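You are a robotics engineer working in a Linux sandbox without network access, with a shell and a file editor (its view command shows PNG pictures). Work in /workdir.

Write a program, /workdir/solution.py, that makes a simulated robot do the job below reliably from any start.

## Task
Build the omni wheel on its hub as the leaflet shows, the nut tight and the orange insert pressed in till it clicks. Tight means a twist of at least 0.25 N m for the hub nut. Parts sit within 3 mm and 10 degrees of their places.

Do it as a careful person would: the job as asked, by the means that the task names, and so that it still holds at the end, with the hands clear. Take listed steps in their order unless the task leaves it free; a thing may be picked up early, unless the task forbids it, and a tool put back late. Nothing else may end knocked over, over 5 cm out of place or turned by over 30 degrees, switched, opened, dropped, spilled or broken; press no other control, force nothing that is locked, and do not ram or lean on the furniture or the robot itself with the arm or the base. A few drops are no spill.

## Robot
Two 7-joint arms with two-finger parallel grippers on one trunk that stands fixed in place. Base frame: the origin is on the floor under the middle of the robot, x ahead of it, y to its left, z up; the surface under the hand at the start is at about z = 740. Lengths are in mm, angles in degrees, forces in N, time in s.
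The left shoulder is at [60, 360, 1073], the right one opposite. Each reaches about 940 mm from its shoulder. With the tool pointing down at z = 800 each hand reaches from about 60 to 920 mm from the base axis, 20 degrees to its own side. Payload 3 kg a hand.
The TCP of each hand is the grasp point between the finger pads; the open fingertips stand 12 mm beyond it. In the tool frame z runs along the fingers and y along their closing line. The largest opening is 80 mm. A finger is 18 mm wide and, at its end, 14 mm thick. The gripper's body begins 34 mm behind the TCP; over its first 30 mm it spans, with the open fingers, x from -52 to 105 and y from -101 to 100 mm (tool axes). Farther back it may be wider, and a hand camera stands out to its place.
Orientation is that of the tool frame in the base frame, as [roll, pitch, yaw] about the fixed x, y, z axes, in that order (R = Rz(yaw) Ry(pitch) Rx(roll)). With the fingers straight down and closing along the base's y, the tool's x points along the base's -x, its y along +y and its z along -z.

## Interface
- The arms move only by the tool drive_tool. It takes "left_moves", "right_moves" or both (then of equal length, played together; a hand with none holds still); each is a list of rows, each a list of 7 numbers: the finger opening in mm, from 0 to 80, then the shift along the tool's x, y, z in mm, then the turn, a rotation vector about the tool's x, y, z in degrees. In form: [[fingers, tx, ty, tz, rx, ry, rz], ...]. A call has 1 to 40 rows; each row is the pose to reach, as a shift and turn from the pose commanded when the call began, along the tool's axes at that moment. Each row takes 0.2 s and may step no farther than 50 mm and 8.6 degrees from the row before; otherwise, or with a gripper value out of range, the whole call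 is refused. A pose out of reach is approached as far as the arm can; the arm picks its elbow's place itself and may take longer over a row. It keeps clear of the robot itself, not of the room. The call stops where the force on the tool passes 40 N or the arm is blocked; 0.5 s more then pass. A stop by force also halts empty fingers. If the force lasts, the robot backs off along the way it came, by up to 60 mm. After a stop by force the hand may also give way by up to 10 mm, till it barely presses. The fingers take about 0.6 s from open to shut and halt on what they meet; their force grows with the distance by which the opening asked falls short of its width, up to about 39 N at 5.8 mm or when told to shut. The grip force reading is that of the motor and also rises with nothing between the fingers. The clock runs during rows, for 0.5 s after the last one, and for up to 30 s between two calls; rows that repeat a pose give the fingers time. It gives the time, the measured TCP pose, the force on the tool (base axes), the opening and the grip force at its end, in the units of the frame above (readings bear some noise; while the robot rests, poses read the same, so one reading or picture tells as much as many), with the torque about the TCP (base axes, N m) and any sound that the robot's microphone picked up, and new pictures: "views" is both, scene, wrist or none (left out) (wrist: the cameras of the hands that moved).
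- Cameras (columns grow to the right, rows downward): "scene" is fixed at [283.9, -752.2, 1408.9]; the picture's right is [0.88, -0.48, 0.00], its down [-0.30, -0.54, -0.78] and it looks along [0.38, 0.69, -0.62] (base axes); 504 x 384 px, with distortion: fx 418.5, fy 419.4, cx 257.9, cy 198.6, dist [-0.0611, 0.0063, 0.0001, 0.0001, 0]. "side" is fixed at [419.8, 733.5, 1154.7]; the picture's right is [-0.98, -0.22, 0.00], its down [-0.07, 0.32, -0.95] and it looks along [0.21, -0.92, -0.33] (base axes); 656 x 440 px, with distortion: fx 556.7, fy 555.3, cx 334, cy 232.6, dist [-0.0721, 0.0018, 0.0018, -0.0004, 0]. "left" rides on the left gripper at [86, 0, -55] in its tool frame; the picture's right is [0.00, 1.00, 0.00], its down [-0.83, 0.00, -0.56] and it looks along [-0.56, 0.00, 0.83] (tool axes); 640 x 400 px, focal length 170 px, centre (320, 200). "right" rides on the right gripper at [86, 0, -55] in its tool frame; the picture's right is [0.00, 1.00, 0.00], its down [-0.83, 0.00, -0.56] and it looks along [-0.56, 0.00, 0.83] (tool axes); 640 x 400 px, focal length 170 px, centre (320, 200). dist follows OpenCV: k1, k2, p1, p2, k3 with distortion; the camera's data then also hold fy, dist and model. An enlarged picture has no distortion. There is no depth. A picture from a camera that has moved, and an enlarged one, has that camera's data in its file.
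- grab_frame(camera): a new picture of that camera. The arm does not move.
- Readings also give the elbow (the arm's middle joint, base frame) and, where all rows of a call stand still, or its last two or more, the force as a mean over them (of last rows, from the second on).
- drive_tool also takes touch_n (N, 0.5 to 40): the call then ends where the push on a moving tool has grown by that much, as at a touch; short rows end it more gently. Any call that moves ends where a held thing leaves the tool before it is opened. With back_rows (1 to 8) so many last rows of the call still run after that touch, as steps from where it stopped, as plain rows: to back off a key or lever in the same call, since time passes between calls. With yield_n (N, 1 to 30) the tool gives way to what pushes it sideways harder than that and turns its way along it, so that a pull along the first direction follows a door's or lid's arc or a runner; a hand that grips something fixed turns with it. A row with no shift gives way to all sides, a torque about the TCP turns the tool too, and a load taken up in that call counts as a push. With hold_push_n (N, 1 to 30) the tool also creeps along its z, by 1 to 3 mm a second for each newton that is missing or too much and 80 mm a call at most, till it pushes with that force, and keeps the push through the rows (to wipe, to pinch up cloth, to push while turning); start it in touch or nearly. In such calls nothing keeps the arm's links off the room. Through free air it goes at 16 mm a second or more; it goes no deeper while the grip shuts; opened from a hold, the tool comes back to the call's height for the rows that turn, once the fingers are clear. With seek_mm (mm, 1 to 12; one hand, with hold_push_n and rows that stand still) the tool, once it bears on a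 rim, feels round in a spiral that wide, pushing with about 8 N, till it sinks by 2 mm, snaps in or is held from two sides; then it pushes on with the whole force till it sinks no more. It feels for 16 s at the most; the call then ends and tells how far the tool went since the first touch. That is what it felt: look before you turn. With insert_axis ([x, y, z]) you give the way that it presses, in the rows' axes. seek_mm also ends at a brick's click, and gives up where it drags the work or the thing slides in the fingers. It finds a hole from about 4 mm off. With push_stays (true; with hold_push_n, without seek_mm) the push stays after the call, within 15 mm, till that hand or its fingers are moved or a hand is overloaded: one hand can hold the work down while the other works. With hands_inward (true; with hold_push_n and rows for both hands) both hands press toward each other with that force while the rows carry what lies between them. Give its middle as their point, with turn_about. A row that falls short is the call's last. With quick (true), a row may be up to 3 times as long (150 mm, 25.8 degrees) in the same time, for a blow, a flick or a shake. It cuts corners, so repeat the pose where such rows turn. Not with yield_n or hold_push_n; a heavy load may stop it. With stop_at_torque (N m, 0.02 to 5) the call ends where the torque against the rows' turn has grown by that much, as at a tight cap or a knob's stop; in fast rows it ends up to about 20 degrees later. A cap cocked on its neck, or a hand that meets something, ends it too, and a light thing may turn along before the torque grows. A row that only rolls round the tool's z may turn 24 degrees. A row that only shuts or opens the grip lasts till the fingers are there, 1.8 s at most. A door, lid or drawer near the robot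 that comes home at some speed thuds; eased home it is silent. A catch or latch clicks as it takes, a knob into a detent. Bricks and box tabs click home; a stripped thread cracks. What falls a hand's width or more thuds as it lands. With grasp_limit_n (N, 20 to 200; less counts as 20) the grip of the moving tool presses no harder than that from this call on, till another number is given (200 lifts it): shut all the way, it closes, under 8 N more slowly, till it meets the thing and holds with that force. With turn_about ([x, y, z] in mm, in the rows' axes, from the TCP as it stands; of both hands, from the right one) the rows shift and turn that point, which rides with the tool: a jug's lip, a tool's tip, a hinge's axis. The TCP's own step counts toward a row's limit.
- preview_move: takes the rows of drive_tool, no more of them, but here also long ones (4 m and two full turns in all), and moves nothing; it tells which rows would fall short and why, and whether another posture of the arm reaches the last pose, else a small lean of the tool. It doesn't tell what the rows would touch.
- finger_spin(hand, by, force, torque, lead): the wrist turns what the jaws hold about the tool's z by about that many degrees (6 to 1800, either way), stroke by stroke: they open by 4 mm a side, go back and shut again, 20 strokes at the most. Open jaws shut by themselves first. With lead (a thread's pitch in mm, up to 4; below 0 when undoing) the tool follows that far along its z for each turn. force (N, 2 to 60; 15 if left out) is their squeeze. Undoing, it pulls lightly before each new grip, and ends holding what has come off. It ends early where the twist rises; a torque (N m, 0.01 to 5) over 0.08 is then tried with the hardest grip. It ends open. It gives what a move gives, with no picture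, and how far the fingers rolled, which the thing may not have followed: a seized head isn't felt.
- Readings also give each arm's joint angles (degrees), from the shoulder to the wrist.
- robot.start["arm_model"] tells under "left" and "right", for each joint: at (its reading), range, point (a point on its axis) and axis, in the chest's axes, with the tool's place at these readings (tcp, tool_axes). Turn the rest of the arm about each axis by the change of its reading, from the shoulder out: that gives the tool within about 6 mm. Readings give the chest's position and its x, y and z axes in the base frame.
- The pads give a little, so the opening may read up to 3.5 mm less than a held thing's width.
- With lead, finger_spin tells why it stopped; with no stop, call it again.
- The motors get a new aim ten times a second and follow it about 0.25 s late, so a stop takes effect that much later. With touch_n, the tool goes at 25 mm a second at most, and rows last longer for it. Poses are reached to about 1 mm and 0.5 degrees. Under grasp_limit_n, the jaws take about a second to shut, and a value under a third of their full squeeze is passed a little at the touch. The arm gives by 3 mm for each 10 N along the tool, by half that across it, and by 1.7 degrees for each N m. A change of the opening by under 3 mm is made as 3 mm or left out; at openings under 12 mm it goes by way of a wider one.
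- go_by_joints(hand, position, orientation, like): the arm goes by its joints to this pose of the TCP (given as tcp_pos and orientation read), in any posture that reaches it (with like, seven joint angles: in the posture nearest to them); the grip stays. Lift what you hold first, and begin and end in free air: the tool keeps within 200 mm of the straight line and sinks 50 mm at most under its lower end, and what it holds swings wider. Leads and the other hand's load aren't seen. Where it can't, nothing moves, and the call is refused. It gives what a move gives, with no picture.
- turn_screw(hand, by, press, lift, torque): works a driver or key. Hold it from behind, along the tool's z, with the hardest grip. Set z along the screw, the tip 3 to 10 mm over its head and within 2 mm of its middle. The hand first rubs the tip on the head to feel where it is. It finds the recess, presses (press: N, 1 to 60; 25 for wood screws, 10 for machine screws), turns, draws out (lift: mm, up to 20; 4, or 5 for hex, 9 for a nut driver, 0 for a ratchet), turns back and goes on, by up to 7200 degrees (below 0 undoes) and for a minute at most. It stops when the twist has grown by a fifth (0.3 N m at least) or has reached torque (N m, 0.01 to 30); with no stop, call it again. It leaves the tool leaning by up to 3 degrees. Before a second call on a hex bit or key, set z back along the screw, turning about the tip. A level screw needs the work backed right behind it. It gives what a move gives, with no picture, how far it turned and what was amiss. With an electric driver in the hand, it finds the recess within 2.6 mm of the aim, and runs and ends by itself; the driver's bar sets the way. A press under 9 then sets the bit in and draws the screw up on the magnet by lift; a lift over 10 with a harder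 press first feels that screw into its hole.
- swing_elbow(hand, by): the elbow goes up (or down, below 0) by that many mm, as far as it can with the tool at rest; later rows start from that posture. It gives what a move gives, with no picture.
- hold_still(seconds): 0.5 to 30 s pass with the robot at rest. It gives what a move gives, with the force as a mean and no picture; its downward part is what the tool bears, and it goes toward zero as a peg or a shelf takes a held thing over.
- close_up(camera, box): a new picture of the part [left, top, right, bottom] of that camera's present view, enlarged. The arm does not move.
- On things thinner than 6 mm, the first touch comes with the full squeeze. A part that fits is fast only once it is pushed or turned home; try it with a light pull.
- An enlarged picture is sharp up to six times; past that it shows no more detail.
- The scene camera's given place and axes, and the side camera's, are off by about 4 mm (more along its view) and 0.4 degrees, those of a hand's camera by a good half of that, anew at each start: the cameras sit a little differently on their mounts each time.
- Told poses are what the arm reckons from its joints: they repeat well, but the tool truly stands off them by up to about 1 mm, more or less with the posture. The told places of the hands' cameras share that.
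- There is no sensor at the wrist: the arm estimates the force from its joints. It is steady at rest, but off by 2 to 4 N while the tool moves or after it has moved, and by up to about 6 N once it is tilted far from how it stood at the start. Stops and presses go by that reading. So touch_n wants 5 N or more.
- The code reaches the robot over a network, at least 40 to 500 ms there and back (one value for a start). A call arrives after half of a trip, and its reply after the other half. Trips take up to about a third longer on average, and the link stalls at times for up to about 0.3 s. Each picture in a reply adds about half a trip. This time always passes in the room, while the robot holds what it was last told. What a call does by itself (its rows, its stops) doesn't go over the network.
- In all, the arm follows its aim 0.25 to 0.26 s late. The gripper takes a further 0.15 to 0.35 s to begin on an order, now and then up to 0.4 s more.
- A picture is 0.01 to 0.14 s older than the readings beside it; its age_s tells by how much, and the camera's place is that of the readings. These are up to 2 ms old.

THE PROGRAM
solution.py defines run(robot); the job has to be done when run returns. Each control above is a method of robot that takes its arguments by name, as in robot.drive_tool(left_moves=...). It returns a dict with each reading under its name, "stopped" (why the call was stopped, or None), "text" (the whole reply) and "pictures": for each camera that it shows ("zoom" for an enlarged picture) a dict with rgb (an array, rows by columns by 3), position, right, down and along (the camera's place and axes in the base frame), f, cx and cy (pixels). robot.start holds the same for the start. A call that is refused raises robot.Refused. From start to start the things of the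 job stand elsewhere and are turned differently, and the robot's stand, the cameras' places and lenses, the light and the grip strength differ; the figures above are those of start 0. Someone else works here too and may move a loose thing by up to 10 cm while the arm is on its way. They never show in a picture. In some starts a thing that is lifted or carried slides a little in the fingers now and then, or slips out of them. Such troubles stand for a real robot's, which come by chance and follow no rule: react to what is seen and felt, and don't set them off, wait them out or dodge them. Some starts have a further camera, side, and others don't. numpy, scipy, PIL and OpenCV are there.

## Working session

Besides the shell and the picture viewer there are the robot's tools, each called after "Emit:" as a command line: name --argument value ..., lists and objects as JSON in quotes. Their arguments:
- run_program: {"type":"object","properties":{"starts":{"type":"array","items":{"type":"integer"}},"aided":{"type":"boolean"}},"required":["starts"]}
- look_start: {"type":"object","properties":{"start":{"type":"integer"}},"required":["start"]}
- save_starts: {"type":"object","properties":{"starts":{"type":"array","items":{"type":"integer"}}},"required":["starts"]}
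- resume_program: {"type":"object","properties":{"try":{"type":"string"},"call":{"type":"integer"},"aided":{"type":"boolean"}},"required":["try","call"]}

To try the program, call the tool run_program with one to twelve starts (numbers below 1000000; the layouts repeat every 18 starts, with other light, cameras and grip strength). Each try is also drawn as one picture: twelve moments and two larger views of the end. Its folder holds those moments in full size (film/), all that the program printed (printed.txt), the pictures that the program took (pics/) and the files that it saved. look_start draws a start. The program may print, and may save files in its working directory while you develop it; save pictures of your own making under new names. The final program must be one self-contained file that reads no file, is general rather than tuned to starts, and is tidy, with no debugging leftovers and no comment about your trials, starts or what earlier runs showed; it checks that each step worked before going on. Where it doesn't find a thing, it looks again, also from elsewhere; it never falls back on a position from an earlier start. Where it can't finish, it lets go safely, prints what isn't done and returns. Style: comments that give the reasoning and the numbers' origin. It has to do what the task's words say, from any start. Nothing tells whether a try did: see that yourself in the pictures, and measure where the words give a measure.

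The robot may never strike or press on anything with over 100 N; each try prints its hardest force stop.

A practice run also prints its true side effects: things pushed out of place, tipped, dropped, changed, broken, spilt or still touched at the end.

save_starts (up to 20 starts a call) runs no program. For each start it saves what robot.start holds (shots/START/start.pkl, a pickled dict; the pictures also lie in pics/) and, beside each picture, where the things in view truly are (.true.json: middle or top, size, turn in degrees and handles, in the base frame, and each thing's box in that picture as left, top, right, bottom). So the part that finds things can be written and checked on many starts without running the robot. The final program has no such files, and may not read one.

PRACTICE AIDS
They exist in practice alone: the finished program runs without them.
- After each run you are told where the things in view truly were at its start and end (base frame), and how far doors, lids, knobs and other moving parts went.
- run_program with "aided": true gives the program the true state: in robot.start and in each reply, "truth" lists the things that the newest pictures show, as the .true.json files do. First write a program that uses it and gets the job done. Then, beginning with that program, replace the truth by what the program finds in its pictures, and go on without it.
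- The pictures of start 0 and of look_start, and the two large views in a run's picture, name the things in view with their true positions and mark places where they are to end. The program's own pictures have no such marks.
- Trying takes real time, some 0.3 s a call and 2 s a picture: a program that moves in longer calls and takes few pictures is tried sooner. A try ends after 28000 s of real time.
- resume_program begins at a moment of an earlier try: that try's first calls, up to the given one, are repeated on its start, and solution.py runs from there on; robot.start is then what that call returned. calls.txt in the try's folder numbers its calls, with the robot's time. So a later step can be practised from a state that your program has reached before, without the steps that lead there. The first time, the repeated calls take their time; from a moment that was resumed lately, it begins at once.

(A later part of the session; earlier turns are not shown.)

```bash
cd /workdir; cat src/a_head.py src/b_shapes.py
```

```text
"""Build the omni wheel on its hub, in the leaflet's order.

Six rollers go into the blue bottom plate, then the white middle plate, six
more rollers, the blue top plate, the nut (tightened) and the orange insert
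(pressed in till it clicks).

The hand cameras find the parts by fitting their known outlines to the edges in
the pictures.  Every grip is planned against a height map of the table and a
model of the hand.  Before a part goes in, it and its place are measured in the
same pictures, so that errors of the camera's mount and of the arm cancel.

Lengths are in mm, angles in degrees, forces in N.  A pose is a 4 x 4 matrix.
"""
import collections
import contextlib
import dataclasses
import functools
import itertools
import math

import cv2
import numpy as np
from scipy.ndimage import gaussian_filter1d, map_coordinates
from scipy.spatial.transform import Rotation

TIGHT = 0.25    # N m, the twist that the task asks of the nut
PATIENCE = 6    # mishaps at one and the same part, before the program gives up

X, Y, Z = np.eye(3)


class Trouble(Exception):
    """A step did not work out; the message tells what was seen or felt."""


# ------------------------------------------------------------------ geometry

def turn(vector):
    """The rotation matrix of a rotation vector in degrees."""
    return cv2.Rodrigues(np.radians(np.asarray(vector, float)))[0]


def turn_vector(rotation):
    return Rotation.from_matrix(rotation).as_rotvec(degrees=True)


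def pose(position=(0, 0, 0), rotation=np.eye(3)):
    matrix = np.eye(4)
    matrix[:3, :3], matrix[:3, 3] = rotation, position
    return matrix


def upright(position, yaw=0.0):
    return pose(position, turn(Z * yaw))


def shifted(frame, shift):
    """The same frame, moved along the base's axes."""
    return pose(frame[:3, 3] + shift, frame[:3, :3])


def turned_about(frame, point, vector):
    return pose(point, turn(vector)) @ shifted(frame, -point)


def inverse(frame):
    return pose(-frame[:3, :3].T @ frame[:3, 3], frame[:3, :3].T)


def place(frame, points):
    return points @ frame[:3, :3].T + frame[:3, 3]


def unit(vectors):
    return vectors / np.sqrt(dot(vectors, vectors) + 1e-18)


def dot(a, b):
    return (a * b).sum(-1, keepdims=True)


def heading(vector):
    return math.degrees(math.atan2(vector[1], vector[0]))


def wrap(angle, period=360.0):
    return (angle + period / 2) % period - period / 2


def apart(a, b):
    """The level distance between two poses."""
    return float(np.linalg.norm(a[:2, 3] - b[:2, 3]))


def angle_between(a, b):
    cosine = (np.sum(a[:3, :3] * b[:3, :3]) - 1) / 2
    return math.degrees(math.acos(min(1.0, max(-1.0, cosine))))


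def straight(start, goal, step=30.0):
    """Poses on the straight way to a goal that is turned by less than a quarter turn."""
    shift, rotation = goal[:3, 3] - start[:3, 3], turn_vector(goal[:3, :3] @ start[:3, :3].T)
    steps = math.ceil(max(np.linalg.norm(shift) / step, np.linalg.norm(rotation) / 6, 1))
    return [pose(start[:3, 3] + shift * k, turn(rotation * k) @ start[:3, :3])
            for k in np.arange(1, steps + 1) / steps]


def tilt_of(frame):
    return math.degrees(math.acos(min(1.0, frame[2, 2])))


def around(degrees):
    """Level unit vectors with these headings."""
    angles = np.radians(degrees)
    return np.stack([np.cos(angles), np.sin(angles), np.zeros_like(angles)], -1)


DOWN = np.diag([-1.0, 1.0, -1.0])   # fingers down, camera on the robot's side


def pointing_down(position, yaw=0.0, lean=(0, 0, 0)):
    """A tool pose: fingers down, turned by yaw, then leaned by a level rotation vector."""
    return pose(position, turn(lean) @ turn(Z * yaw) @ DOWN)


def yaw_and_lean(tool):
    """The inverse of pointing_down."""
    axis = np.cross(-Z, tool[:3, 2])
    lean = unit(axis) * math.degrees(math.atan2(np.linalg.norm(axis), -tool[2, 2]))
    return heading(-turn(-lean) @ tool[:3, 0]), lean


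# -------------------------------------------------------------------- shapes
# The parts' sizes were measured in enlarged pictures, to about 0.1 mm.

SIXTHS = np.arange(6) * 60.0
STAR_RADIUS = 60.35
SEAT_RADIUS = 51.7      # of the notches that take a roller's pins
SEAT_DEPTH = 2.8        # a seated roller's axis under its plate's top
HUB_HEIGHT = 33.3       # the bottom plate's top over the table
HEX_TOP, THREAD_TOP = 39.6, 49.0    # over the bottom plate's top


def circle(radius):
    return radius * around(np.arange(0, 360, 7.5))[:, :2]


def hexagon(across_flats):
    """With a flat that faces along x."""
    return across_flats / math.sqrt(3) * around(SIXTHS + 30)[:, :2]


def star(gap_heading):
    """A plate's outline: six gaps, 31.3 mm wide where a roller lies, narrower inside."""
    half = [(math.sqrt(STAR_RADIUS ** 2 - 15.67 ** 2), 15.67), (41.0, 15.67), (27.0, 8.46)]
    gap = [(x, -y) for x, y in half] + half[::-1]
    sector = np.vstack([gap, STAR_RADIUS * around(np.linspace(21, 39, 4))[:, :2]])
    return np.vstack([sector @ turn(Z * (gap_heading + a))[:2, :2].T for a in SIXTHS])


def along_outline(polygon, spacing):
    """Evenly spaced points on a closed polygon, and its directions there."""
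    sides = np.roll(polygon, -1, 0) - polygon
    lengths = np.linalg.norm(sides, axis=1)
    ends = np.cumsum(lengths)
    at = np.arange(spacing / 2, ends[-1], spacing)
    side = np.searchsorted(ends, at)
    directions = sides[side] / lengths[side, None]
    return polygon[side] + directions * (at - ends[side] + lengths[side])[:, None], directions


def at_height(points, z):
    return np.column_stack([points, np.broadcast_to(z, len(points))])


def fill(image, polygon, value):
    """Fill a polygon given as (row, column), to a sixteenth of a cell."""
    cv2.fillPoly(image, [np.round(polygon[:, ::-1] * 16).astype(np.int32)], float(value), shift=4)


class Prisms:
    """A part made of upright prisms (outline, bottom, top), listed upward, and a hole.

    tint: the weights of red, green and blue that set it off from its surroundings.
    rims: outlines whose top edge is followed all round.  Of the others only the
    silhouette is used, where the tint tells inside from outside.
    rough: how far a true edge may lie off the outline.
    """
    CELL, HALF = 0.5, 64.0

    def __init__(self, name, colour, tint, prisms, hole, period, rims=(), spacing=2.0, rough=0.4):
        self.name, self.colour, self.tint, self.period = name, colour, np.array(tint, float), period
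        self.rough = rough
        self.bottom, self.top = prisms[0][1], prisms[-1][2]
        self.radius = max(np.linalg.norm(outline, axis=1).max() for outline, _, _ in prisms)
        self.low, self.high = np.full((2, 257, 257), np.nan, np.float32)
        for (outline, _, top), (upper, bottom, _) in zip(prisms, prisms[::-1]):
            fill(self.high, (outline + self.HALF) / self.CELL, top)
            fill(self.low, (upper + self.HALF) / self.CELL, bottom)
        fill(self.high, (hole + self.HALF) / self.CELL, np.nan)
        walls = list(prisms) + [(hole[::-1], self.bottom, self.top)]
        rings = []
        for index, (outline, bottom, top) in enumerate(walls):
            points, directions = along_outline(outline, spacing)
            rings.append(np.column_stack([points, directions,
                                          np.tile([bottom, top, index in rims], (len(points), 1))]))
        self.rings = np.vstack(rings)
        self.rims_only = colour == "white"
        solid = ~np.isnan(self.high)
        xy = np.argwhere(solid) * self.CELL - self.HALF
        self.cloud = np.vstack([at_height(xy, self.high[solid]), at_height(xy, self.low[solid])]
                               + [at_height(along_outline(outline, 0.7)[0], z)
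                                  for outline, bottom, top in prisms for z in np.arange(bottom, top, 1.0)])

    def blocks(self, points, eye, behind):
        """Whether the sight lines to these points meet the part (also behind them, if asked)."""
        first = np.full(len(points), self.bottom) if behind else points[:, 2] + 0.5
        z = first[:, None] + (self.top - first[:, None]) * np.linspace(0.02, 0.98, 20)
        rays = (eye - points)[:, :2] / np.maximum(eye[2] - points[:, 2:], 1.0)
        xy = points[:, None, :2] + (z - points[:, 2:])[..., None] * rays[:, None]
        i, j = np.clip(np.round((xy + self.HALF) / self.CELL).astype(int), 0, 256).transpose(2, 0, 1)
        return ((z > self.low[i, j]) & (z < self.high[i, j])).any(1)

    def edges(self, eye, with_rims=True):
        """Edge points seen from the eye, their tangents and their outward normals."""
        xy, (bottom, top, rim) = self.rings[:, :2], self.rings[:, 4:].T
        tangents = at_height(self.rings[:, 2:4], 0.0)
        normals = np.cross(tangents, Z)
        rim = rim > 0
        facing = ((eye[:2] - xy) * normals[:, :2]).sum(1) > 0
        points = at_height(xy, np.where(facing & ~rim, bottom, top))
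        seen = rim & ~self.blocks(points + Z * 0.2, eye, False) & with_rims
        if not self.rims_only:
            seen |= ~rim & ~self.blocks(points + normals, eye, True)
        return points[seen], tangents[seen], normals[seen]


class Barrel:
    """A roller along x: a parabolic barrel with a pin at each end."""
    name, colour, tint, period = "roller", "red", np.array([1.0, -1.0, 0.0]), 180
    HALF_LENGTH, MIDDLE, END, PIN_TIP, PIN = 15.0, 10.0, 8.15, 20.0, 1.6
    bottom, top, radius, rims_only, rough = -MIDDLE, MIDDLE, PIN_TIP, False, 0.4

    def __init__(self):
        x, angle = (grid.ravel() for grid in np.meshgrid(np.linspace(-20, 20, 81), np.arange(0, 360, 3.0)))
        radius = np.where(abs(x) > self.HALF_LENGTH, self.PIN, self.girth(x))
        self.cloud = np.column_stack([x, radius[:, None] * around(angle)[:, :2]])

    def girth(self, x):
        return self.MIDDLE - (self.MIDDLE - self.END) * (x / self.HALF_LENGTH) ** 2

    def edges(self, eye, with_rims=True):
        """The silhouette: where sight lines graze the barrel, and parts of the two end circles."""
        bend = 2 * (self.MIDDLE - self.END) / self.HALF_LENGTH ** 2
        x = np.linspace(-0.92, 0.92, 19) * self.HALF_LENGTH
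        cosine = (self.girth(x) - bend * x * (eye[0] - x)) / math.hypot(eye[1], eye[2])
        x, spread = x[abs(cosine) < 1], np.degrees(np.arccos(cosine[abs(cosine) < 1]))
        x = np.tile(x, 2)
        radial = around(heading(eye[1:]) + np.concatenate([spread, -spread]))[:, :2]
        points = [np.column_stack([x, self.girth(x)[:, None] * radial])]
        normals = [np.column_stack([bend * x, radial])]
        tangents = [np.cross(normals[0], points[0] - eye)]
        ring = np.roll(around(np.arange(0, 360, 10.0)), 1, 1)
        for end in (-1, 1):
            rim = self.END * ring + X * end * self.HALF_LENGTH
            side = ring + X * end * bend * self.HALF_LENGTH
            seen = (((eye - rim) * side).sum(1) > 0) != (end * eye[0] > self.HALF_LENGTH)
            points.append(rim[seen])
            normals.append(side[seen] + X * end)
            tangents.append(np.cross(X, ring[seen]))
        return np.vstack(points), unit(np.vstack(tangents)), unit(np.vstack(normals))


# All frames have x through a flat of the hub's hexagon when the part is in its place.
# The bottom plate's frame, the wheel's frame, lies in its top; the others' in their undersides.
BLUE, ORANGE, GREY = (-1, 0, 1), (1, 0, -1), np.full(3, 1 / 3)
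BOTTOM_PLATE = Prisms("bottom plate", "blue", BLUE, [(star(0), -13, 0)], circle(0.1), 60)
WHITE_PLATE = Prisms("white plate", "white", GREY, [(star(0), 0, 9), (star(30), 9, 22), (circle(21), 22, 31)],
                     hexagon(28.8), 60, rims=(1, 2, 3))
TOP_PLATE = Prisms("top plate", "blue", BLUE, [(star(30), 0, 9), (circle(26), 9, 18)], hexagon(28.8), 60)
NUT = Prisms("nut", "dark", -GREY, [(circle(23.7), 0, 11)], circle(13.3), None, rough=0.8)     # it is knurled
INSERT = Prisms("insert", "orange", ORANGE, [(circle(8.95), 0, 6.95), (circle(12.33), 6.95, 18.3)], hexagon(13), 60,
                rims=(2,), spacing=1.2)
HUB = Prisms("hub", "white", GREY, [(hexagon(28), 0, HEX_TOP), (circle(12), HEX_TOP, THREAD_TOP)], circle(9.1),
             None, rims=(1, 2), spacing=1.0)
ROLLER = Barrel()
# How high each part's frame stands over the wheel's frame when it is in its place.
LEVEL = {WHITE_PLATE: 0.0, TOP_PLATE: 22.0, NUT: 40.0, INSERT: THREAD_TOP - 6.5}


def finger_boxes(narrow, wide):
    """The room that the fingers take between two openings, as boxes (low corner, high
    corner) in the tool frame.  Behind the pads they flare outward by 12 mm."""
    steps = [(9, 14, -6.5, 12), (10, 19, -13, -6.5), (10, 23, -19, -13), (10, 27, -34, -19)]
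    finger = np.array([[(-x, narrow / 2, back), (x, wide / 2 + y, front)] for x, y, back, front in steps])
    return np.vstack([finger, np.sort(finger * [1, -1, 1], 1)])


# The palm, its wider back, the plug's housing, the camera, its rod, and the wrist.
BODY_BOXES = np.array([[(-22, -101, -64), (22, 101, -34)], [(-32, -103, -105), (32, 103, -64)],
                       [(-52, -17, -100), (-18, 17, -40)], [(70, -18, -80), (108, 18, -40)],
                       [(20, -8, -95), (70, 8, -58)], [(-48, -48, -160), (48, 48, -100)]], float)
```

```bash
cd /workdir; cat src/c_vision.py
```

```text
# -------------------------------------------------------------------- vision

# Colours as (log red/green, log green/blue) where the table is neutral, and how far
# from that a pixel may lie.  The wooden trays read (0.2, 0.35), yellow cables (0.2, 1.2).
CHROMA = {"red": (0.9, 0.05, 0.4), "blue": (-0.35, -0.48, 0.33), "white": (0.0, 0.0, 0.25)}
CELL = 2.0      # of the plan views in which parts are sought
SEEN = 0.45     # a true part scores 0.6 to 1, anything else mostly under 0.4


def white_gains(views):
    """Most of a survey's pixels show the grey table: find the gains that make it neutral."""
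    pixels = np.vstack([view.rgb[::8, ::8].reshape(-1, 3) for view in views]) + 1.0
    cast = np.log(pixels / pixels[:, 1:2])
    usual = np.median(cast, 0)
    for _ in range(3):
        usual = np.median(cast[abs(cast - usual).max(1) < 0.08], 0)
    return np.exp(-usual)


def chroma(colours):
    logs = np.log(colours + 0.05)
    return logs[..., 0] - logs[..., 1], logs[..., 1] - logs[..., 2]


def likeness(colours, colour):
    """From 0 to 1: how much each pixel looks like that colour."""
    if colour == "dark":    # the nut reads 0.1 to 0.3 of the table, shadows over 0.45
        return np.clip((0.5 - colours.max(-1)) / 0.2, 0, 1)
    if colour == "orange":  # by its hue, which a gloss doesn't change: 0.57 to 0.75, wood 0.45, red 0.95
        red, green, blue = np.moveaxis(colours, -1, 0)
        hue = (red - green) / np.maximum(red - blue, 1e-3)
        return np.clip((0.18 - abs(hue - 0.66)) / 0.06, 0, 1) * (blue < 0.65 * red)
    a, b, spread = CHROMA[colour]
    red, yellow = chroma(colours)
    return np.clip(2.5 - 2 * np.hypot(red - a, yellow - b) / spread, 0, 1)


class View:
    """One picture of a hand camera, with the state of that hand."""

    def __init__(self, picture, arm):
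        self.rgb, self.arm = picture["rgb"], arm
        self.focal, self.centre = picture["f"], np.array([picture["cx"], picture["cy"]])
        left, _, right = np.linalg.svd(np.column_stack([picture[k] for k in ("right", "down", "along")]))
        self.told = pose(picture["position"], left @ right)
        self.tool, self.width = arm.pose, arm.width
        self.hub = None     # its pose, where it may hide the part that is measured

    @property
    def camera(self):
        return self.told @ self.arm.mount

    def colours(self):
        """White balanced, and scaled so that the table reads about 1."""
        image = self.rgb * self.arm.white.astype(np.float32)
        return image / np.float32(max(np.percentile(image[::4, ::4, 1], 60), 20))

    def project(self, points):
        """Pixel places of points in the camera's frame; (0, 0) is the first pixel's middle."""
        return self.focal * points[..., :2] / np.maximum(points[..., 2:], 1.0) + self.centre - 0.5

    def shows(self, points, margin=3.0):
        """Which points (base frame) lie in the picture and are not behind the hand or the hub."""
        pixels = self.project(place(inverse(self.camera), points))
        shown = ((pixels > margin) & (pixels < np.array(self.rgb.shape[1::-1]) - 1 - margin)).all(-1)
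        # The hand comes into the picture from 14 degrees under the camera's axis.
        low_down = shown & (pixels[..., 1] > self.centre[1] + 0.25 * self.focal)
        to_tool = inverse(self.tool)
        eye = place(to_tool, self.camera[:3, 3])
        rays = place(to_tool, points[low_down]) - eye + 1e-9
        free = np.ones(len(rays), bool)
        for box in [*finger_boxes(self.width, self.width), BODY_BOXES[0]]:
            low, high = (box[0] - eye) / rays, (box[1] - eye) / rays
            enter, leave = np.minimum(low, high).max(-1), np.maximum(low, high).min(-1)
            free &= (enter > leave) | (enter > 1) | (leave < 0)
        shown[low_down] = free
        if self.hub is not None:
            to_hub = inverse(self.hub)
            shown[shown] = ~HUB.blocks(place(to_hub, points[shown]), place(to_hub, self.camera[:3, 3]), False)
        return shown

    def plan(self, grid):
        """The picture resampled on a grid of points, and a weight that favours looking straight down."""
        rays = grid - self.camera[:3, 3]
        lengths = np.linalg.norm(rays, axis=-1)
        image = cv2.GaussianBlur(self.colours, (0, 0), 0.3 * CELL * self.focal / lengths.min())
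        pixels = self.project(place(inverse(self.camera), grid)).astype(np.float32)
        return cv2.remap(image, pixels, None, cv2.INTER_LINEAR), self.shows(grid) * (rays[..., 2] / lengths) ** 12


def level_grid(low, high, z):
    x, y = np.meshgrid(np.arange(low[0], high[0], CELL), np.arange(low[1], high[1], CELL), indexing="ij")
    return np.stack([x, y, np.full_like(x, z)], -1)


def blend(views, grid, measure):
    """The weighted mean over the views of a measure taken in each one's plan."""
    total, weights = 0.0, 1e-9
    for view in views:
        image, weight = view.plan(grid)
        total, weights = total + np.atleast_3d(measure(image)) * weight[..., None], weights + weight
    return (total / weights[..., None]).astype(np.float32)


def edge_directions(image):
    """Edges as vectors of twice their angle, so that it doesn't matter which side is brighter."""
    logs = np.log(image.mean(-1) + 0.05)
    along_x, along_y = np.gradient(logs)
    return np.dstack([along_x ** 2 - along_y ** 2, 2 * along_x * along_y]) / (
        along_x ** 2 + along_y ** 2 + 0.03 ** 2)[..., None]


def template(shape, yaw):
    """What the part should look like in a plan view; it scores 1 on a perfect match."""
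    half = int(shape.radius / CELL) + 5
    frame = upright([half * CELL, half * CELL, 0], yaw)
    if shape.rims_only:
        points, _, normals = shape.edges(Z * 1e4)
        normals = normals @ frame[:3, :3].T
        kernel = np.zeros((2 * half + 1, 2 * half + 1, 2), np.float32)
        np.add.at(kernel, tuple(np.round(place(frame, points)[:, :2] / CELL).astype(int).T),
                  around(2 * np.degrees(np.arctan2(normals[:, 1], normals[:, 0])))[:, :2] / len(points))
        return kernel
    inside = np.zeros((2 * half + 1, 2 * half + 1), np.uint8)
    cloud = shape.cloud[abs(shape.cloud[:, 0]) <= ROLLER.HALF_LENGTH] if shape is ROLLER else shape.cloud
    inside[tuple(np.round(place(frame, cloud[::3] * [0.95, 0.95, 1])[:, :2] / CELL).astype(int).T)] = 1
    rim = cv2.dilate(inside, disc(4)) - cv2.dilate(inside, disc(1))
    return (inside / inside.sum() - rim / rim.sum()).astype(np.float32)


def disc(radius):
    return cv2.getStructuringElement(cv2.MORPH_ELLIPSE, (2 * radius + 1,) * 2)


def search(views, shape, low, high, z, count):
    """Rough poses, best first, of such a part whose frame stands at height z within a rectangle."""
    margin = shape.radius + 6 * CELL
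    seen_at = z + (22.0 if shape.rims_only else (shape.bottom + shape.top) / 2)    # the white star's top
    grid = level_grid(np.subtract(low, margin), np.add(high, margin), seen_at)
    evidence = blend(views, grid, edge_directions if shape.rims_only
                     else lambda image: likeness(image, shape.colour))
    yaws = [0.0] if shape in (NUT, INSERT) else np.linspace(0, shape.period, 15, endpoint=False)
    kernels = [template(shape, yaw) for yaw in yaws]
    scores = np.array([cv2.matchTemplate(evidence, kernel, cv2.TM_CCORR) for kernel in kernels])
    best, half, found = scores.max(0), len(kernels[0]) // 2, []
    while len(found) < count and best.max() > 0.3:
        i, j = np.unravel_index(best.argmax(), best.shape)
        found.append(upright([*grid[i + half, j + half, :2], z], yaws[scores[:, i, j].argmax()]))
        cv2.circle(best, (int(j), int(i)), int(0.8 * shape.radius / CELL), 0, -1)
    return found


def match_edges(view, image, shape, frame, reach):
    """Seek the part's edges up to reach mm across where its pose puts them.

    Gives the offsets found (pixels), how they change with a small shift and turn of the
    part and of the camera, the pixels to a mm, and how many edge points were in view.
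    """
    to_camera = inverse(view.camera) @ frame
    points, tangents, normals = shape.edges(inverse(to_camera)[:3, 3])
    scale = view.focal / max(to_camera[2, 3], 30.0)
    width = max(reach * scale, 2.0)
    shown = view.shows(place(frame, points), width + 2)
    points, tangents, normals = points[shown], tangents[shown], normals[shown]
    seen = place(to_camera, points)
    pixels = view.project(seen)
    along = unit(view.project(place(to_camera, points + 0.01 * tangents)) - pixels)
    across = along[:, ::-1] * [1, -1]
    outward = view.project(place(to_camera, points + 0.01 * normals)) - pixels
    across *= np.where((across * outward).sum(1) < 0, -1, 1)[:, None]

    step = max(0.5, width / 16)
    offsets = step * np.arange(-int(width / step) - 4, int(width / step) + 5)
    spots = (pixels[:, None, None] + offsets[:, None, None] * across[:, None, None]
             + np.array([-1.0, 0.0, 1.0])[:, None] * along[:, None, None])
    profiles = map_coordinates(image, [spots[..., 1], spots[..., 0]], order=1, mode="nearest").mean(2)
    falls = -gaussian_filter1d(profiles, 1.6, axis=1, order=1)
    if shape.rims_only:     # white on grey may be lit either way
        falls = abs(falls)
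    elif shape is NUT:      # its top may shine
        falls = np.maximum(falls, -0.5 * falls)
    # Of two like edges, take the nearer.
    peak = (falls * (1 - 0.4 * (offsets / width) ** 2))[:, 4:-4].argmax(1) + 4
    rows = np.arange(len(peak))
    peak += falls[rows[:, None], peak[:, None] + [-1, 0, 1]].argmax(1) - 1
    before, top, after = (falls[rows, peak + k] for k in (-1, 0, 1))
    found = (top >= before) & (top >= after) & (top > 0.008)    # a step of about 3 % of the table's level
    offset = offsets[peak] + step * np.clip(0.5 * (before - after) / np.minimum(before - 2 * top + after, -1e-9), -1, 1)

    slope = np.column_stack([across, -(across * seen[:, :2]).sum(1) / seen[:, 2]]) * view.focal / seen[:, 2:]
    local = slope @ to_camera[:3, :3]
    by_part = np.hstack([local, np.radians(np.cross(points, local))])
    by_camera = -np.hstack([slope, np.radians(np.cross(seen, slope))])
    return offset[found], np.hstack([by_part, by_camera])[found], np.full(found.sum(), scale), len(points)


def small_move(vector):
    return pose(vector[:3], turn(vector[3:]))


def fit(views, shape, frame, leeway, reach=5.0, mount_leeway=(1e-4,) * 6):
    """Move a pose till the part's edges lie on those in the pictures.

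    leeway: how far it is expected to be off, along and about its own axes.  With a
    mount_leeway, the place of the (one) camera on its hand is corrected as well.
    Gives the pose and the share of the visible edge points that lie on an edge.
    """
    images = [view.colours @ shape.tint.astype(np.float32) for view in views]
    stiffness = np.diag(1 / np.concatenate([leeway, mount_leeway]) ** 2)
    moved, share = np.zeros(12), 0.0
    for window in np.geomspace(reach, 0.5, 6):
        matches = [match_edges(view, image, shape, frame, window) for view, image in zip(views, images)]
        offsets, slopes, scales = (np.concatenate([match[k] for match in matches]) for k in range(3))
        if len(offsets) < 12:
            return frame, 0.0
        move, tolerance = np.zeros(12), np.maximum(window * scales / 4, 0.6)
        for softer in (3, 2, 1, 1):     # Cauchy weights, so that stray edges count little
            weights = 1 / (1 + ((offsets - slopes @ move) / (softer * tolerance)) ** 2) / tolerance ** 2
            move = np.linalg.solve((slopes.T * weights) @ slopes + stiffness,
                                   (slopes.T * weights) @ offsets - stiffness @ moved)
        frame, moved = frame @ small_move(move[:6]), moved + move
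        if mount_leeway[0] > 0.01:
            views[0].arm.mount = views[0].arm.mount @ small_move(move[6:])
        on_edge = abs(offsets - slopes @ move) < np.maximum(shape.rough * scales, 1.2)
        share = on_edge.sum() / sum(match[3] for match in matches)
    return frame, share


def coloured(view, shape, frame):
    """For each edge point in view: whether the colour just inside is the part's, and just outside is not."""
    to_camera = inverse(view.camera) @ frame
    points, _, normals = shape.edges(inverse(to_camera)[:3, 3], with_rims=shape.rims_only)
    shown = view.shows(place(frame, points), 8)
    if not shown.any():
        return np.zeros(1)
    pixels = view.project(place(to_camera, points[shown]))
    outward = unit(view.project(place(to_camera, (points + 0.01 * normals)[shown])) - pixels)
    outward *= 2.5 * view.focal / to_camera[2, 3]
    inside, outside = (likeness(cv2.remap(view.colours, (pixels + side * outward)[None].astype(np.float32), None,
                                          cv2.INTER_LINEAR)[0], shape.colour) for side in (-1, 1))
    return inside if shape.rims_only else inside - outside


def refine(views, shape, frame, leeway, reach=6.0, known=False):
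    """fit, from several first guesses where a turn is too fine for the search to tell.

    The second value is a score from 0 to 1 of both edges and colour.  For a part that
    is known to be there, edges alone count: from near, a gloss may hide its colour.
    """
    turns = (0, 20, -20) if shape is INSERT else (0,)
    frame, share = max((fit(views, shape, frame @ upright([0, 0, 0], by), leeway, reach) for by in turns),
                       key=lambda result: result[1])
    colour = 1 if known else np.concatenate([coloured(view, shape, frame) for view in views]).mean()
    return frame, min(share, colour + 0.1)


def lying_leeway(shape, height, tilt):
    """How far a loose part may be from a guess.  A roller shows no turn about its x, the nut none about its z."""
    return 6, 6, height, 1e-3 if shape is ROLLER else tilt, tilt, 10 if shape.period else 1e-3


def levelled(frame):
    """A small tilt is an error of sight: a part on the table lies flat."""
    return upright(frame[:3, 3], heading(frame[:3, 0])) if tilt_of(frame) < 4 else frame


def find(views, shape, low, high, z, count):
    """(pose, score) of the parts of that shape within a rectangle, best first."""
    found = []
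    for guess in search(views, shape, low, high, z, count):
        near = sorted((view for view in views if view.shows(guess[None, :3, 3], 20)[0]),
                      key=lambda view: apart(view.camera, guess))[:3]
        if near:
            found.append(refine(near, shape, guess, lying_leeway(shape, 15, 1.5), 7.0))
    distinct = []
    for frame, score in sorted(found, key=lambda result: -result[1]):
        if score > SEEN and all(np.linalg.norm(frame[:3, 3] - other[:3, 3]) > 12 for other, _ in distinct):
            distinct.append((levelled(frame), score))
    return distinct
```

```bash
cd /workdir; cat src/d_arm.py src/e_plan.py
```

```text
# ---------------------------------------------------------------------- arms

# The hand camera in the tool frame, as the robot's description gives it.
CAMERA = pose([86, 0, -55], np.array([[0, 1, 0], [-0.826, 0, -0.564], [-0.564, 0, 0.826]]).T)
FOCAL, PICTURE = 170.0, np.array([640.0, 400.0])
# From the arm model: shoulder to elbow, elbow to wrist, the forearm's axis off
# that line, and the wrist's offsets beside and behind the TCP.
UPPER_ARM, FOREARM, FOREARM_SKEW, WRIST_BESIDE, WRIST_BEHIND = 326.6, 392.8, 12.1, 88.0, 207.0


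class Arm:
    def __init__(self, robot, side):
        self.robot, self.side = robot, side
        self.sign = 1 if side == "left" else -1
        model = robot.start["arm_model"][side]
        self.shoulder = np.add(robot.start["chest position"], model["point"][0])
        self.roll_range = model["range"][6]
        self.mount = np.eye(4)      # where the camera truly sits, in its told frame
        self.white = np.ones(3)     # the gains that make the table neutral in its pictures
        self.load = self.grip = None
        self.heard_click = False    # since it last began to lower something
        self.read(robot.start)
        self.opening = min(self.width, 80.0)    # the opening last asked for

    def read(self, reply):
        angles = reply[self.side + "_orientation"]
        self.pose = pose(reply[self.side + "_tcp_pos"],
                         Rotation.from_euler("xyz", angles, degrees=True).as_matrix())
        self.width = reply[self.side + "_gripper_width"]
        self.squeeze = reply[self.side + "_grip_force"]
        self.twist, self.roll = (reply[self.side + "_joint angles"][k] for k in (2, 6))
        self.heard_click |= any(sound in str(reply.get("heard")) for sound in ("click", "snap"))
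        return reply

    def posture(self, tool):
        """Estimate, for an elbow that points up: the reach to spare, the last joint's angle, and
        how far the wrist is swung out of the arm's plane.  It takes a stack of poses, too."""
        x, y, along, position = np.moveaxis(tool[..., :3, :], -1, 0)
        flange = position - WRIST_BEHIND * along - self.shoulder
        outward = unit(flange * [1, 1, 0])
        beside = unit(outward - along * dot(outward, along))
        for _ in range(3):
            wrist = flange - WRIST_BESIDE * beside
            span = np.sqrt(dot(wrist, wrist))
            ahead = wrist / span
            cosine = (FOREARM ** 2 + span ** 2 - UPPER_ARM ** 2) / (2 * FOREARM * span)
            dip = np.arccos(np.minimum(1.0, cosine)) + math.radians(FOREARM_SKEW)
            forearm = ahead * np.cos(dip) - unit(Z - ahead * ahead[..., 2:]) * np.sin(dip)
            beside = unit(forearm - along * dot(forearm, along))
            beside *= np.sign(dot(beside, outward))
        roll = self.sign * np.degrees(np.arctan2(-dot(beside, y), -dot(beside, x)))
        middle = sum(self.roll_range) / 2
        swing = np.degrees(np.arccos(np.minimum(dot(unit(beside * [1, 1, 0]), outward), 1)))
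        return UPPER_ARM + FOREARM - span[..., 0], middle + wrap(roll[..., 0] - middle), swing[..., 0]

    def strain(self, tool):
        """A cost that grows as the pose nears the arm's limits; infinite past them.  The estimate
        is good to about 1 mm for the reach, and to about 10 degrees for the last joint."""
        spare, roll, swing = self.posture(tool)
        free = np.minimum(roll - self.roll_range[0], self.roll_range[1] - roll)
        excess = np.maximum([(35 - spare) / 16, (10 - spare) / 2, (30 - free) / 8, (swing - 35) / 12], 0)
        return np.where((spare < 3) | (free < 10), np.inf, excess.sum(0))

    def sweep(self, start, goal, roll=None):
        """Poses from start to goal, turning the way that keeps the last joint (at roll, or
        as it now is) within its range.  Steps stay well under a row's 50 mm and 8.6 degrees."""
        roll = self.roll if roll is None else roll
        (yaw, lean), (goal_yaw, goal_lean) = yaw_and_lean(start), yaw_and_lean(goal)
        swing = wrap(heading(goal[:3, 3] - self.shoulder) - heading(start[:3, 3] - self.shoulder))
        expected = swing + self.sign * (self.posture(goal)[1] - roll)
        by = expected + wrap(goal_yaw - yaw - expected)
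        shift, tip = goal[:3, 3] - start[:3, 3], goal_lean - lean
        steps = math.ceil(max(np.linalg.norm(shift) / 35, math.hypot(by, np.linalg.norm(tip)) / 7, 1))
        return [pointing_down(start[:3, 3] + shift * k, yaw + by * k, lean + tip * k)
                for k in np.arange(1, steps + 1) / steps]

    def rows(self, poses):
        """Rows count from the measured pose, so what one call falls short is made up by the next."""
        rows, rotation = [], np.zeros(3)
        for tool in poses:
            local = inverse(self.pose) @ tool
            short = turn_vector(local[:3, :3])      # past half a turn, go on the long way round
            rotation = min(short, short - 360 * unit(short), key=lambda way: np.linalg.norm(way - rotation))
            rows.append([float(v) for v in (self.opening, *local[:3, 3], *rotation)])
        return rows

    def drive(self, poses, **options):
        """Play the poses; tell why that stopped, if it did.  24 rows turn under half a turn."""
        stopped = None
        while poses and not stopped:
            if self.off(poses[0]) > 42 or angle_between(self.pose, poses[0]) > 8:      # it fell short
                poses = straight(self.pose, poses[0]) + poses[1:]
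            moves, poses = {self.side + "_moves": self.rows(poses[:24])}, poses[24:]
            stopped = self.read(self.robot.drive_tool(**moves, **options))["stopped"]
            if self.load and self.width < self.grip.width / 2:
                name, self.load = self.load.shape.name, None
                raise Trouble(f"the {name} slipped from the fingers")
        return stopped

    def line(self, goal, step=30.0, **options):
        return self.drive(straight(self.pose, goal, step), **options)

    def off(self, goal):
        return float(np.linalg.norm(self.pose[:3, 3] - goal[:3, 3]))

    def align(self, goal, within, **options):
        """A move ends some 0.3 mm and 0.3 degrees off, by chance: repeat it till it is near enough."""
        for tries in range(8):
            stopped = self.line(goal, **options)
            slack = 1 + tries / 8
            if stopped or apart(self.pose, goal) < within * slack and angle_between(self.pose, goal) < 0.5 * slack:
                return stopped
        if self.off(goal) > 2:
            raise Trouble(f"the {self.side} hand fell short")
        return None

    def lower(self, by, force):
        """Straight down till it meets that force.  At 7 mm a second the stop, which comes
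        0.25 s late, adds about 5 N."""
        self.heard_click = False
        return self.line(shifted(self.pose, -Z * by), step=1.4, touch_n=force)

    def press(self, force):
        """Push along the fingers for 2.4 s.  Unlike plain rows, this keeps the arm from skating outward."""
        self.drive([self.pose] * 12, hold_push_n=force)

    def set_opening(self, opening):
        """The gripper may begin late, so wait till it is there, or till it stands still and squeezes."""
        self.opening = float(opening)
        for _ in range(4):
            before = self.width
            self.drive([self.pose] * 3)
            if abs(self.width - opening) < 1.5 or opening < self.width and (
                    self.squeeze > 25 or self.squeeze > 8 and abs(self.width - before) < 0.3):
                return

    def reaches(self, poses):
        """Ask the robot itself, which also knows its body and the other arm."""
        every = math.ceil(len(poses) / 39)
        moves = {self.side + "_moves": self.rows(poses[every - 1:-1:every] + poses[-1:])}
        return "every row is in reach" in self.robot.preview_move(**moves)["text"]

    def unwind(self, position):
        """Point down there with the elbow on top (these joint angles), whatever posture it had."""
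        with contextlib.suppress(self.robot.Refused):
            self.read(self.robot.go_by_joints(hand=self.side, position=position, orientation=[180, 0, 180],
                                              like=[-14, 15, 0, 110, 0, 57, -14]))

    def spin(self, by, squeeze, torque):
        """Turn the nut (1.5 mm a turn) between the fingers; tell whether it resisted with that torque."""
        reply = self.read(self.robot.finger_spin(hand=self.side, by=by, force=squeeze, torque=torque, lead=1.5))
        self.opening = min(self.width, 80.0)
        return "torque asked for" in (reply["stopped"] or "")

    def picture(self, box):
        reply = self.robot.close_up(camera=self.side, box=[float(v) for v in box])
        return View(reply["pictures"]["zoom"], self)

    def look(self, point, radius):
        """An enlarged picture of what lies within radius of a point."""
        x, y, depth = place(inverse(self.pose @ CAMERA), np.asarray(point, float))
        centre = PICTURE / 2 + FOCAL * np.array([x, y]) / depth
        zoom = np.clip(200 * depth / (FOCAL * radius), 1.05, 6)
        half = PICTURE / 2 / zoom
        centre = np.clip(centre, half, PICTURE - half)
        return self.picture([*(centre - half), *(centre + half)])


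# ------------------------------------------------------------------ planning

# The part of the table that the hands can work on, and the height map's extent (1 mm cells).
WORK_LOW, WORK_HIGH = np.array([320.0, -570.0]), np.array([910.0, 570.0])
MAP_LOW, MAP_SIZE = np.array([200.0, -760.0]), np.array([900, 1520])


@dataclasses.dataclass(eq=False)
class Part:
    shape: object
    frame: np.ndarray

    @property
    def middle(self):
        return place(self.frame, Z * (self.shape.bottom + self.shape.top) / 2)


def cells(points):
    return tuple(np.clip((points[..., k] - (MAP_LOW[k] - 0.5)).astype(int), 0, MAP_SIZE[k] - 1) for k in (0, 1))


@functools.lru_cache(100)
def footprint(shape, numbers):
    """The map's cells under a part, and its heights there; numbers are those of its pose."""
    points = place(np.reshape(numbers, (4, 4)), shape.cloud)
    points = points[np.argsort(-points[:, 2])]
    highest = points[np.unique(np.ravel_multi_index(cells(points), MAP_SIZE), return_index=True)[1]]
    return cells(highest), highest[:, 2]


def with_parts(ground, parts):
    heights = ground.copy()
    for part in parts:
        under, tops = footprint(part.shape, tuple(part.frame.flat))
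        heights[under] = np.maximum(heights[under], tops)
    return heights


def box_skin(boxes, margin, spacing):
    """Points on the sides and front faces of boxes that are widened by a margin."""
    skins = []
    for low, high in boxes + np.array([[-1, -1, 0], [1, 1, 0]]) * margin:
        axes = [np.linspace(a, b, math.ceil((b - a) / step) + 1)
                for a, b, step in zip(low, high, (spacing, spacing, 2 * spacing))]
        grid = np.stack(np.meshgrid(*axes), -1).reshape(-1, 3)
        skins.append(grid[(grid[:, :2] == low[:2]).any(1) | (grid == high).any(1)])
    return np.vstack(skins)


@functools.cache
def hand_skin(narrow, wide, margin):
    """The hand's surface with a side margin.  The body, far from the measured part and near
    things that are less well known, keeps three times that to the sides and twice that below."""
    return np.vstack([box_skin(finger_boxes(narrow, wide), margin, 2.5),
                      box_skin(BODY_BOXES, 3 * margin, 6.0) + 2 * margin * Z])


def clearance(heights, tool, skin):
    points = place(tool, skin)
    return float((points[:, 2] - heights[cells(points)]).min())


def backed(tool, by):
    return tool @ pose(-Z * by)


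@dataclasses.dataclass(eq=False)
class Grip:
    held: np.ndarray    # the part's pose in the tool frame
    width: float        # of the part between the pads
    opening: float
    cost: float
    final: bool         # whether the part can go into the wheel from this grip


def list_grips(shape):
    """Ways to hold a part, cheapest first.  Pitching the tool about its closing line brings the
    wrist nearer to the shoulder and lifts the camera over things."""
    grips = []

    def add(point, yaw, pitch, depth, width, spare, cost, final):
        """The point of the part lies depth beyond the TCP; the fingertips are at 12."""
        tool = backed(pose(point, turn(Z * yaw) @ DOWN @ turn(Y * pitch)), depth)
        grips.append(Grip(inverse(tool), width, width + 2 * spare, cost + (pitch / 14) ** 2, final))

    if shape is ROLLER:
        # By the end faces, with the fingertips 1.8 mm over the pins: closing squares it and centres it
        # along its axis, where it has least play, and at its seat the fingers stay over the plate.
        for spare in (3.5, 2):
            add(Z * (ROLLER.PIN + 1.8), 90, 0, 12, 30, spare, 3.5 - spare, True)
        # Across the barrel, even askew, for one that is hard to get at.  It must then be put down again.
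        for skew, pitch, depth, spare in itertools.product(range(-32, 33, 16), range(-32, 33, 4), (7, 9.5), (5, 3)):
            add([0, 0, 0], skew, pitch, depth, 20, spare + abs(skew) // 6,
                abs(skew) / 5 + (depth - 7) / 2 + (5 - spare) / 2, False)
    else:
        # Plates by the boss with the fingertips just over the star, the nut low, the insert by the
        # top of its head, so that the fingertips still clear the nut when it is home.
        tips, width, pitches = {WHITE_PLATE: (23.5, 42, (0, 6, 12)), TOP_PLATE: (10.5, 52, (0, 6, 12)),
                                NUT: (2.5, 48, (0, 7, 14, 21)), INSERT: (9.5, 25, (0, 7, 14, 21))}[shape]
        for yaw, pitch, spare in itertools.product((0, 15, 30, 45) if shape.period else (0,),
                                                   sorted({*pitches, *(-p for p in pitches)}), (6, 3)):
            corner = 9 * math.sin(math.radians(abs(pitch)))     # how much lower a pad's corner hangs
            add(Z * (tips + corner), yaw, pitch, 12, width, spare, (6 - spare) / 2,
                shape not in (NUT, INSERT) or abs(pitch) < 10)      # these two are pressed down
    return sorted(grips, key=lambda grip: grip.cost)


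GRIPS = {shape: list_grips(shape) for shape in (ROLLER, WHITE_PLATE, TOP_PLATE, NUT, INSERT)}


@functools.cache
def likenesses(shape, in_wheel):
    """The costs and the poses of the turns that leave the part looking the same.

    At a seat, a lean of 15 degrees would bring a fingertip's corner onto the plate before the
    pins are half in their notches, and a camera on the hub's side has the hub in its way.
    """
    if shape is not ROLLER:
        yaws = np.arange(0, 360, shape.period or 15)
        return np.zeros(len(yaws)), np.array([upright([0, 0, 0], yaw) for yaw in yaws])
    rolls, gentle, inside = (range(-12, 13, 4), 6, 4.0) if in_wheel else (range(-32, 33, 4), 12, 0.0)
    turns = list(itertools.product(rolls, (0, 1)))
    return (np.array([(roll / gentle) ** 2 + inside * end for roll, end in turns]),
            np.array([pose(rotation=turn(X * roll) @ turn(Z * 180 * end)) for roll, end in turns]))


BACK_OFF = 16.0     # along the fingers: the tips then are clear of a roller or a boss
CHOICE = 2.0        # options that cost this much more than the best one are not looked at


def stances(arm, heights, shape, frame, grip, opening, in_wheel=False, limit=math.inf):
    """(cost, tool pose), cheapest first, of ways that the hand can hold the part there and back away."""
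    costs, turns = likenesses(shape, in_wheel)
    tools = frame @ turns @ inverse(grip.held)
    costs = np.where(tools[:, 2, 2] < -0.75, costs + arm.strain(tools), np.inf)     # leaning 41 degrees at most
    tight, roomy = (hand_skin(grip.width - 2, opening, margin) for margin in (0.8, 3.5))
    options = []
    for index in np.argsort(costs):
        cost, tool = costs[index], tools[index]
        if not cost < limit:
            break
        room = clearance(heights, tool, tight)
        if room > 0.3 and clearance(heights, backed(tool, BACK_OFF), tight) > 0.3:
            cost += np.clip(1 - clearance(heights, tool, roomy), 0, 6) / 2 + max(0.0, 2 - room)
            options.append((cost, tool))
            limit = min(limit, cost + CHOICE)
    return sorted(options, key=lambda option: option[0])


@dataclasses.dataclass(eq=False)
class Plan:
    cost: float
    arm: Arm
    part: Part
    grip: Grip
    pick: np.ndarray    # tool poses
    put: np.ndarray
    goal: np.ndarray    # the part's pose


def release_opening(grip):
    return grip.width + 5.0


def list_plans(arms, heights, part, goals, into_wheel):
    """The cheapest ways to take a part to one of the goals."""
    shape, plans, limit = part.shape, [], math.inf
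    for grip, arm in itertools.product(GRIPS[shape], arms):
        if grip.cost > limit:
            break
        if into_wheel and not grip.final or np.linalg.norm(part.middle - arm.shoulder) > 1000:
            continue
        for cost, pick in stances(arm, heights, shape, part.frame, grip, grip.opening, False, limit - grip.cost)[:2]:
            cost += grip.cost
            for goal in goals:
                for more, put in stances(arm, heights, shape, goal, grip, release_opening(grip),
                                         into_wheel, limit - cost)[:2]:
                    roll = abs(arm.posture(pick)[1] - arm.posture(put)[1])
                    plans.append(Plan(cost + more + roll / 250, arm, part, grip, pick, put, goal))
                    limit = min(limit, plans[-1].cost + CHOICE)
    return plans


def grip_cost(arms, heights, part, final):
    """What the best way to take hold of the part costs; infinite if there is none."""
    best = math.inf
    for grip, arm in itertools.product(GRIPS[part.shape], arms):
        if grip.cost < best and (grip.final or not final):
            for cost, _ in stances(arm, heights, part.shape, part.frame, grip, grip.opening, False, best - grip.cost):
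                best = min(best, grip.cost + cost)
    return best


def map_ground(views, wheel, parts):
    """The heights of the table and of what stands on it besides the parts.

    There is no depth, so heights go by looks: large red or black things (the boxes of a
    wiring board) count as 64 mm high, and yellowish ones (trays, cables) as 9 mm.  Behind the
    last part the leaflet leans, rising at about 50 degrees.
    """
    table = wheel[2, 3] - HUB_HEIGHT
    grid = level_grid(MAP_LOW, MAP_LOW + MAP_SIZE, table + 7)

    def looks(image):
        red, yellow = chroma(image)
        return np.dstack([(yellow > 0.18) & (red < 0.45) & (red > 0.05),
                          (likeness(image, "red") > 0.5) | (image.max(-1) < 0.33)]).astype(np.float32)

    flat, tall = (blend(views, grid, looks) > 0.5).astype(np.uint8).transpose(2, 0, 1).copy()
    tall[np.linalg.norm(grid[..., :2] - wheel[:2, 3], axis=-1) < STAR_RADIUS + 25] = 0
    tall = cv2.morphologyEx(cv2.morphologyEx(tall, cv2.MORPH_CLOSE, disc(3)), cv2.MORPH_OPEN, disc(14))
    for part in parts:
        if part.shape is INSERT:    # its blurred edge looks like wood
            flat[np.linalg.norm(grid[..., :2] - part.middle[:2], axis=-1) < INSERT.radius + 6] = 0
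    ground = np.full(MAP_SIZE, table, np.float32)
    for mask, height, grow in ((flat, 8.5, 0), (tall, 64.0, 5)):
        mask = cv2.dilate(cv2.morphologyEx(mask, cv2.MORPH_OPEN, np.ones((2, 2)) if grow else disc(1)), disc(grow))
        for outline in cv2.findContours(mask, cv2.RETR_EXTERNAL, cv2.CHAIN_APPROX_SIMPLE)[0]:
            if cv2.contourArea(outline) > 12:
                fill(ground, cv2.convexHull(outline)[:, 0, ::-1] * CELL, table + height)
    fill(ground, circle(64) + wheel[:2, 3] - MAP_LOW, table + 8)    # the hub's foot
    return ground


def with_leaflet(ground, foot, table):
    x = MAP_LOW[0] + np.arange(MAP_SIZE[0], dtype=np.float32)
    return np.maximum(ground, table + 1.2 * (x[:, None] - foot)).astype(np.float32)
```

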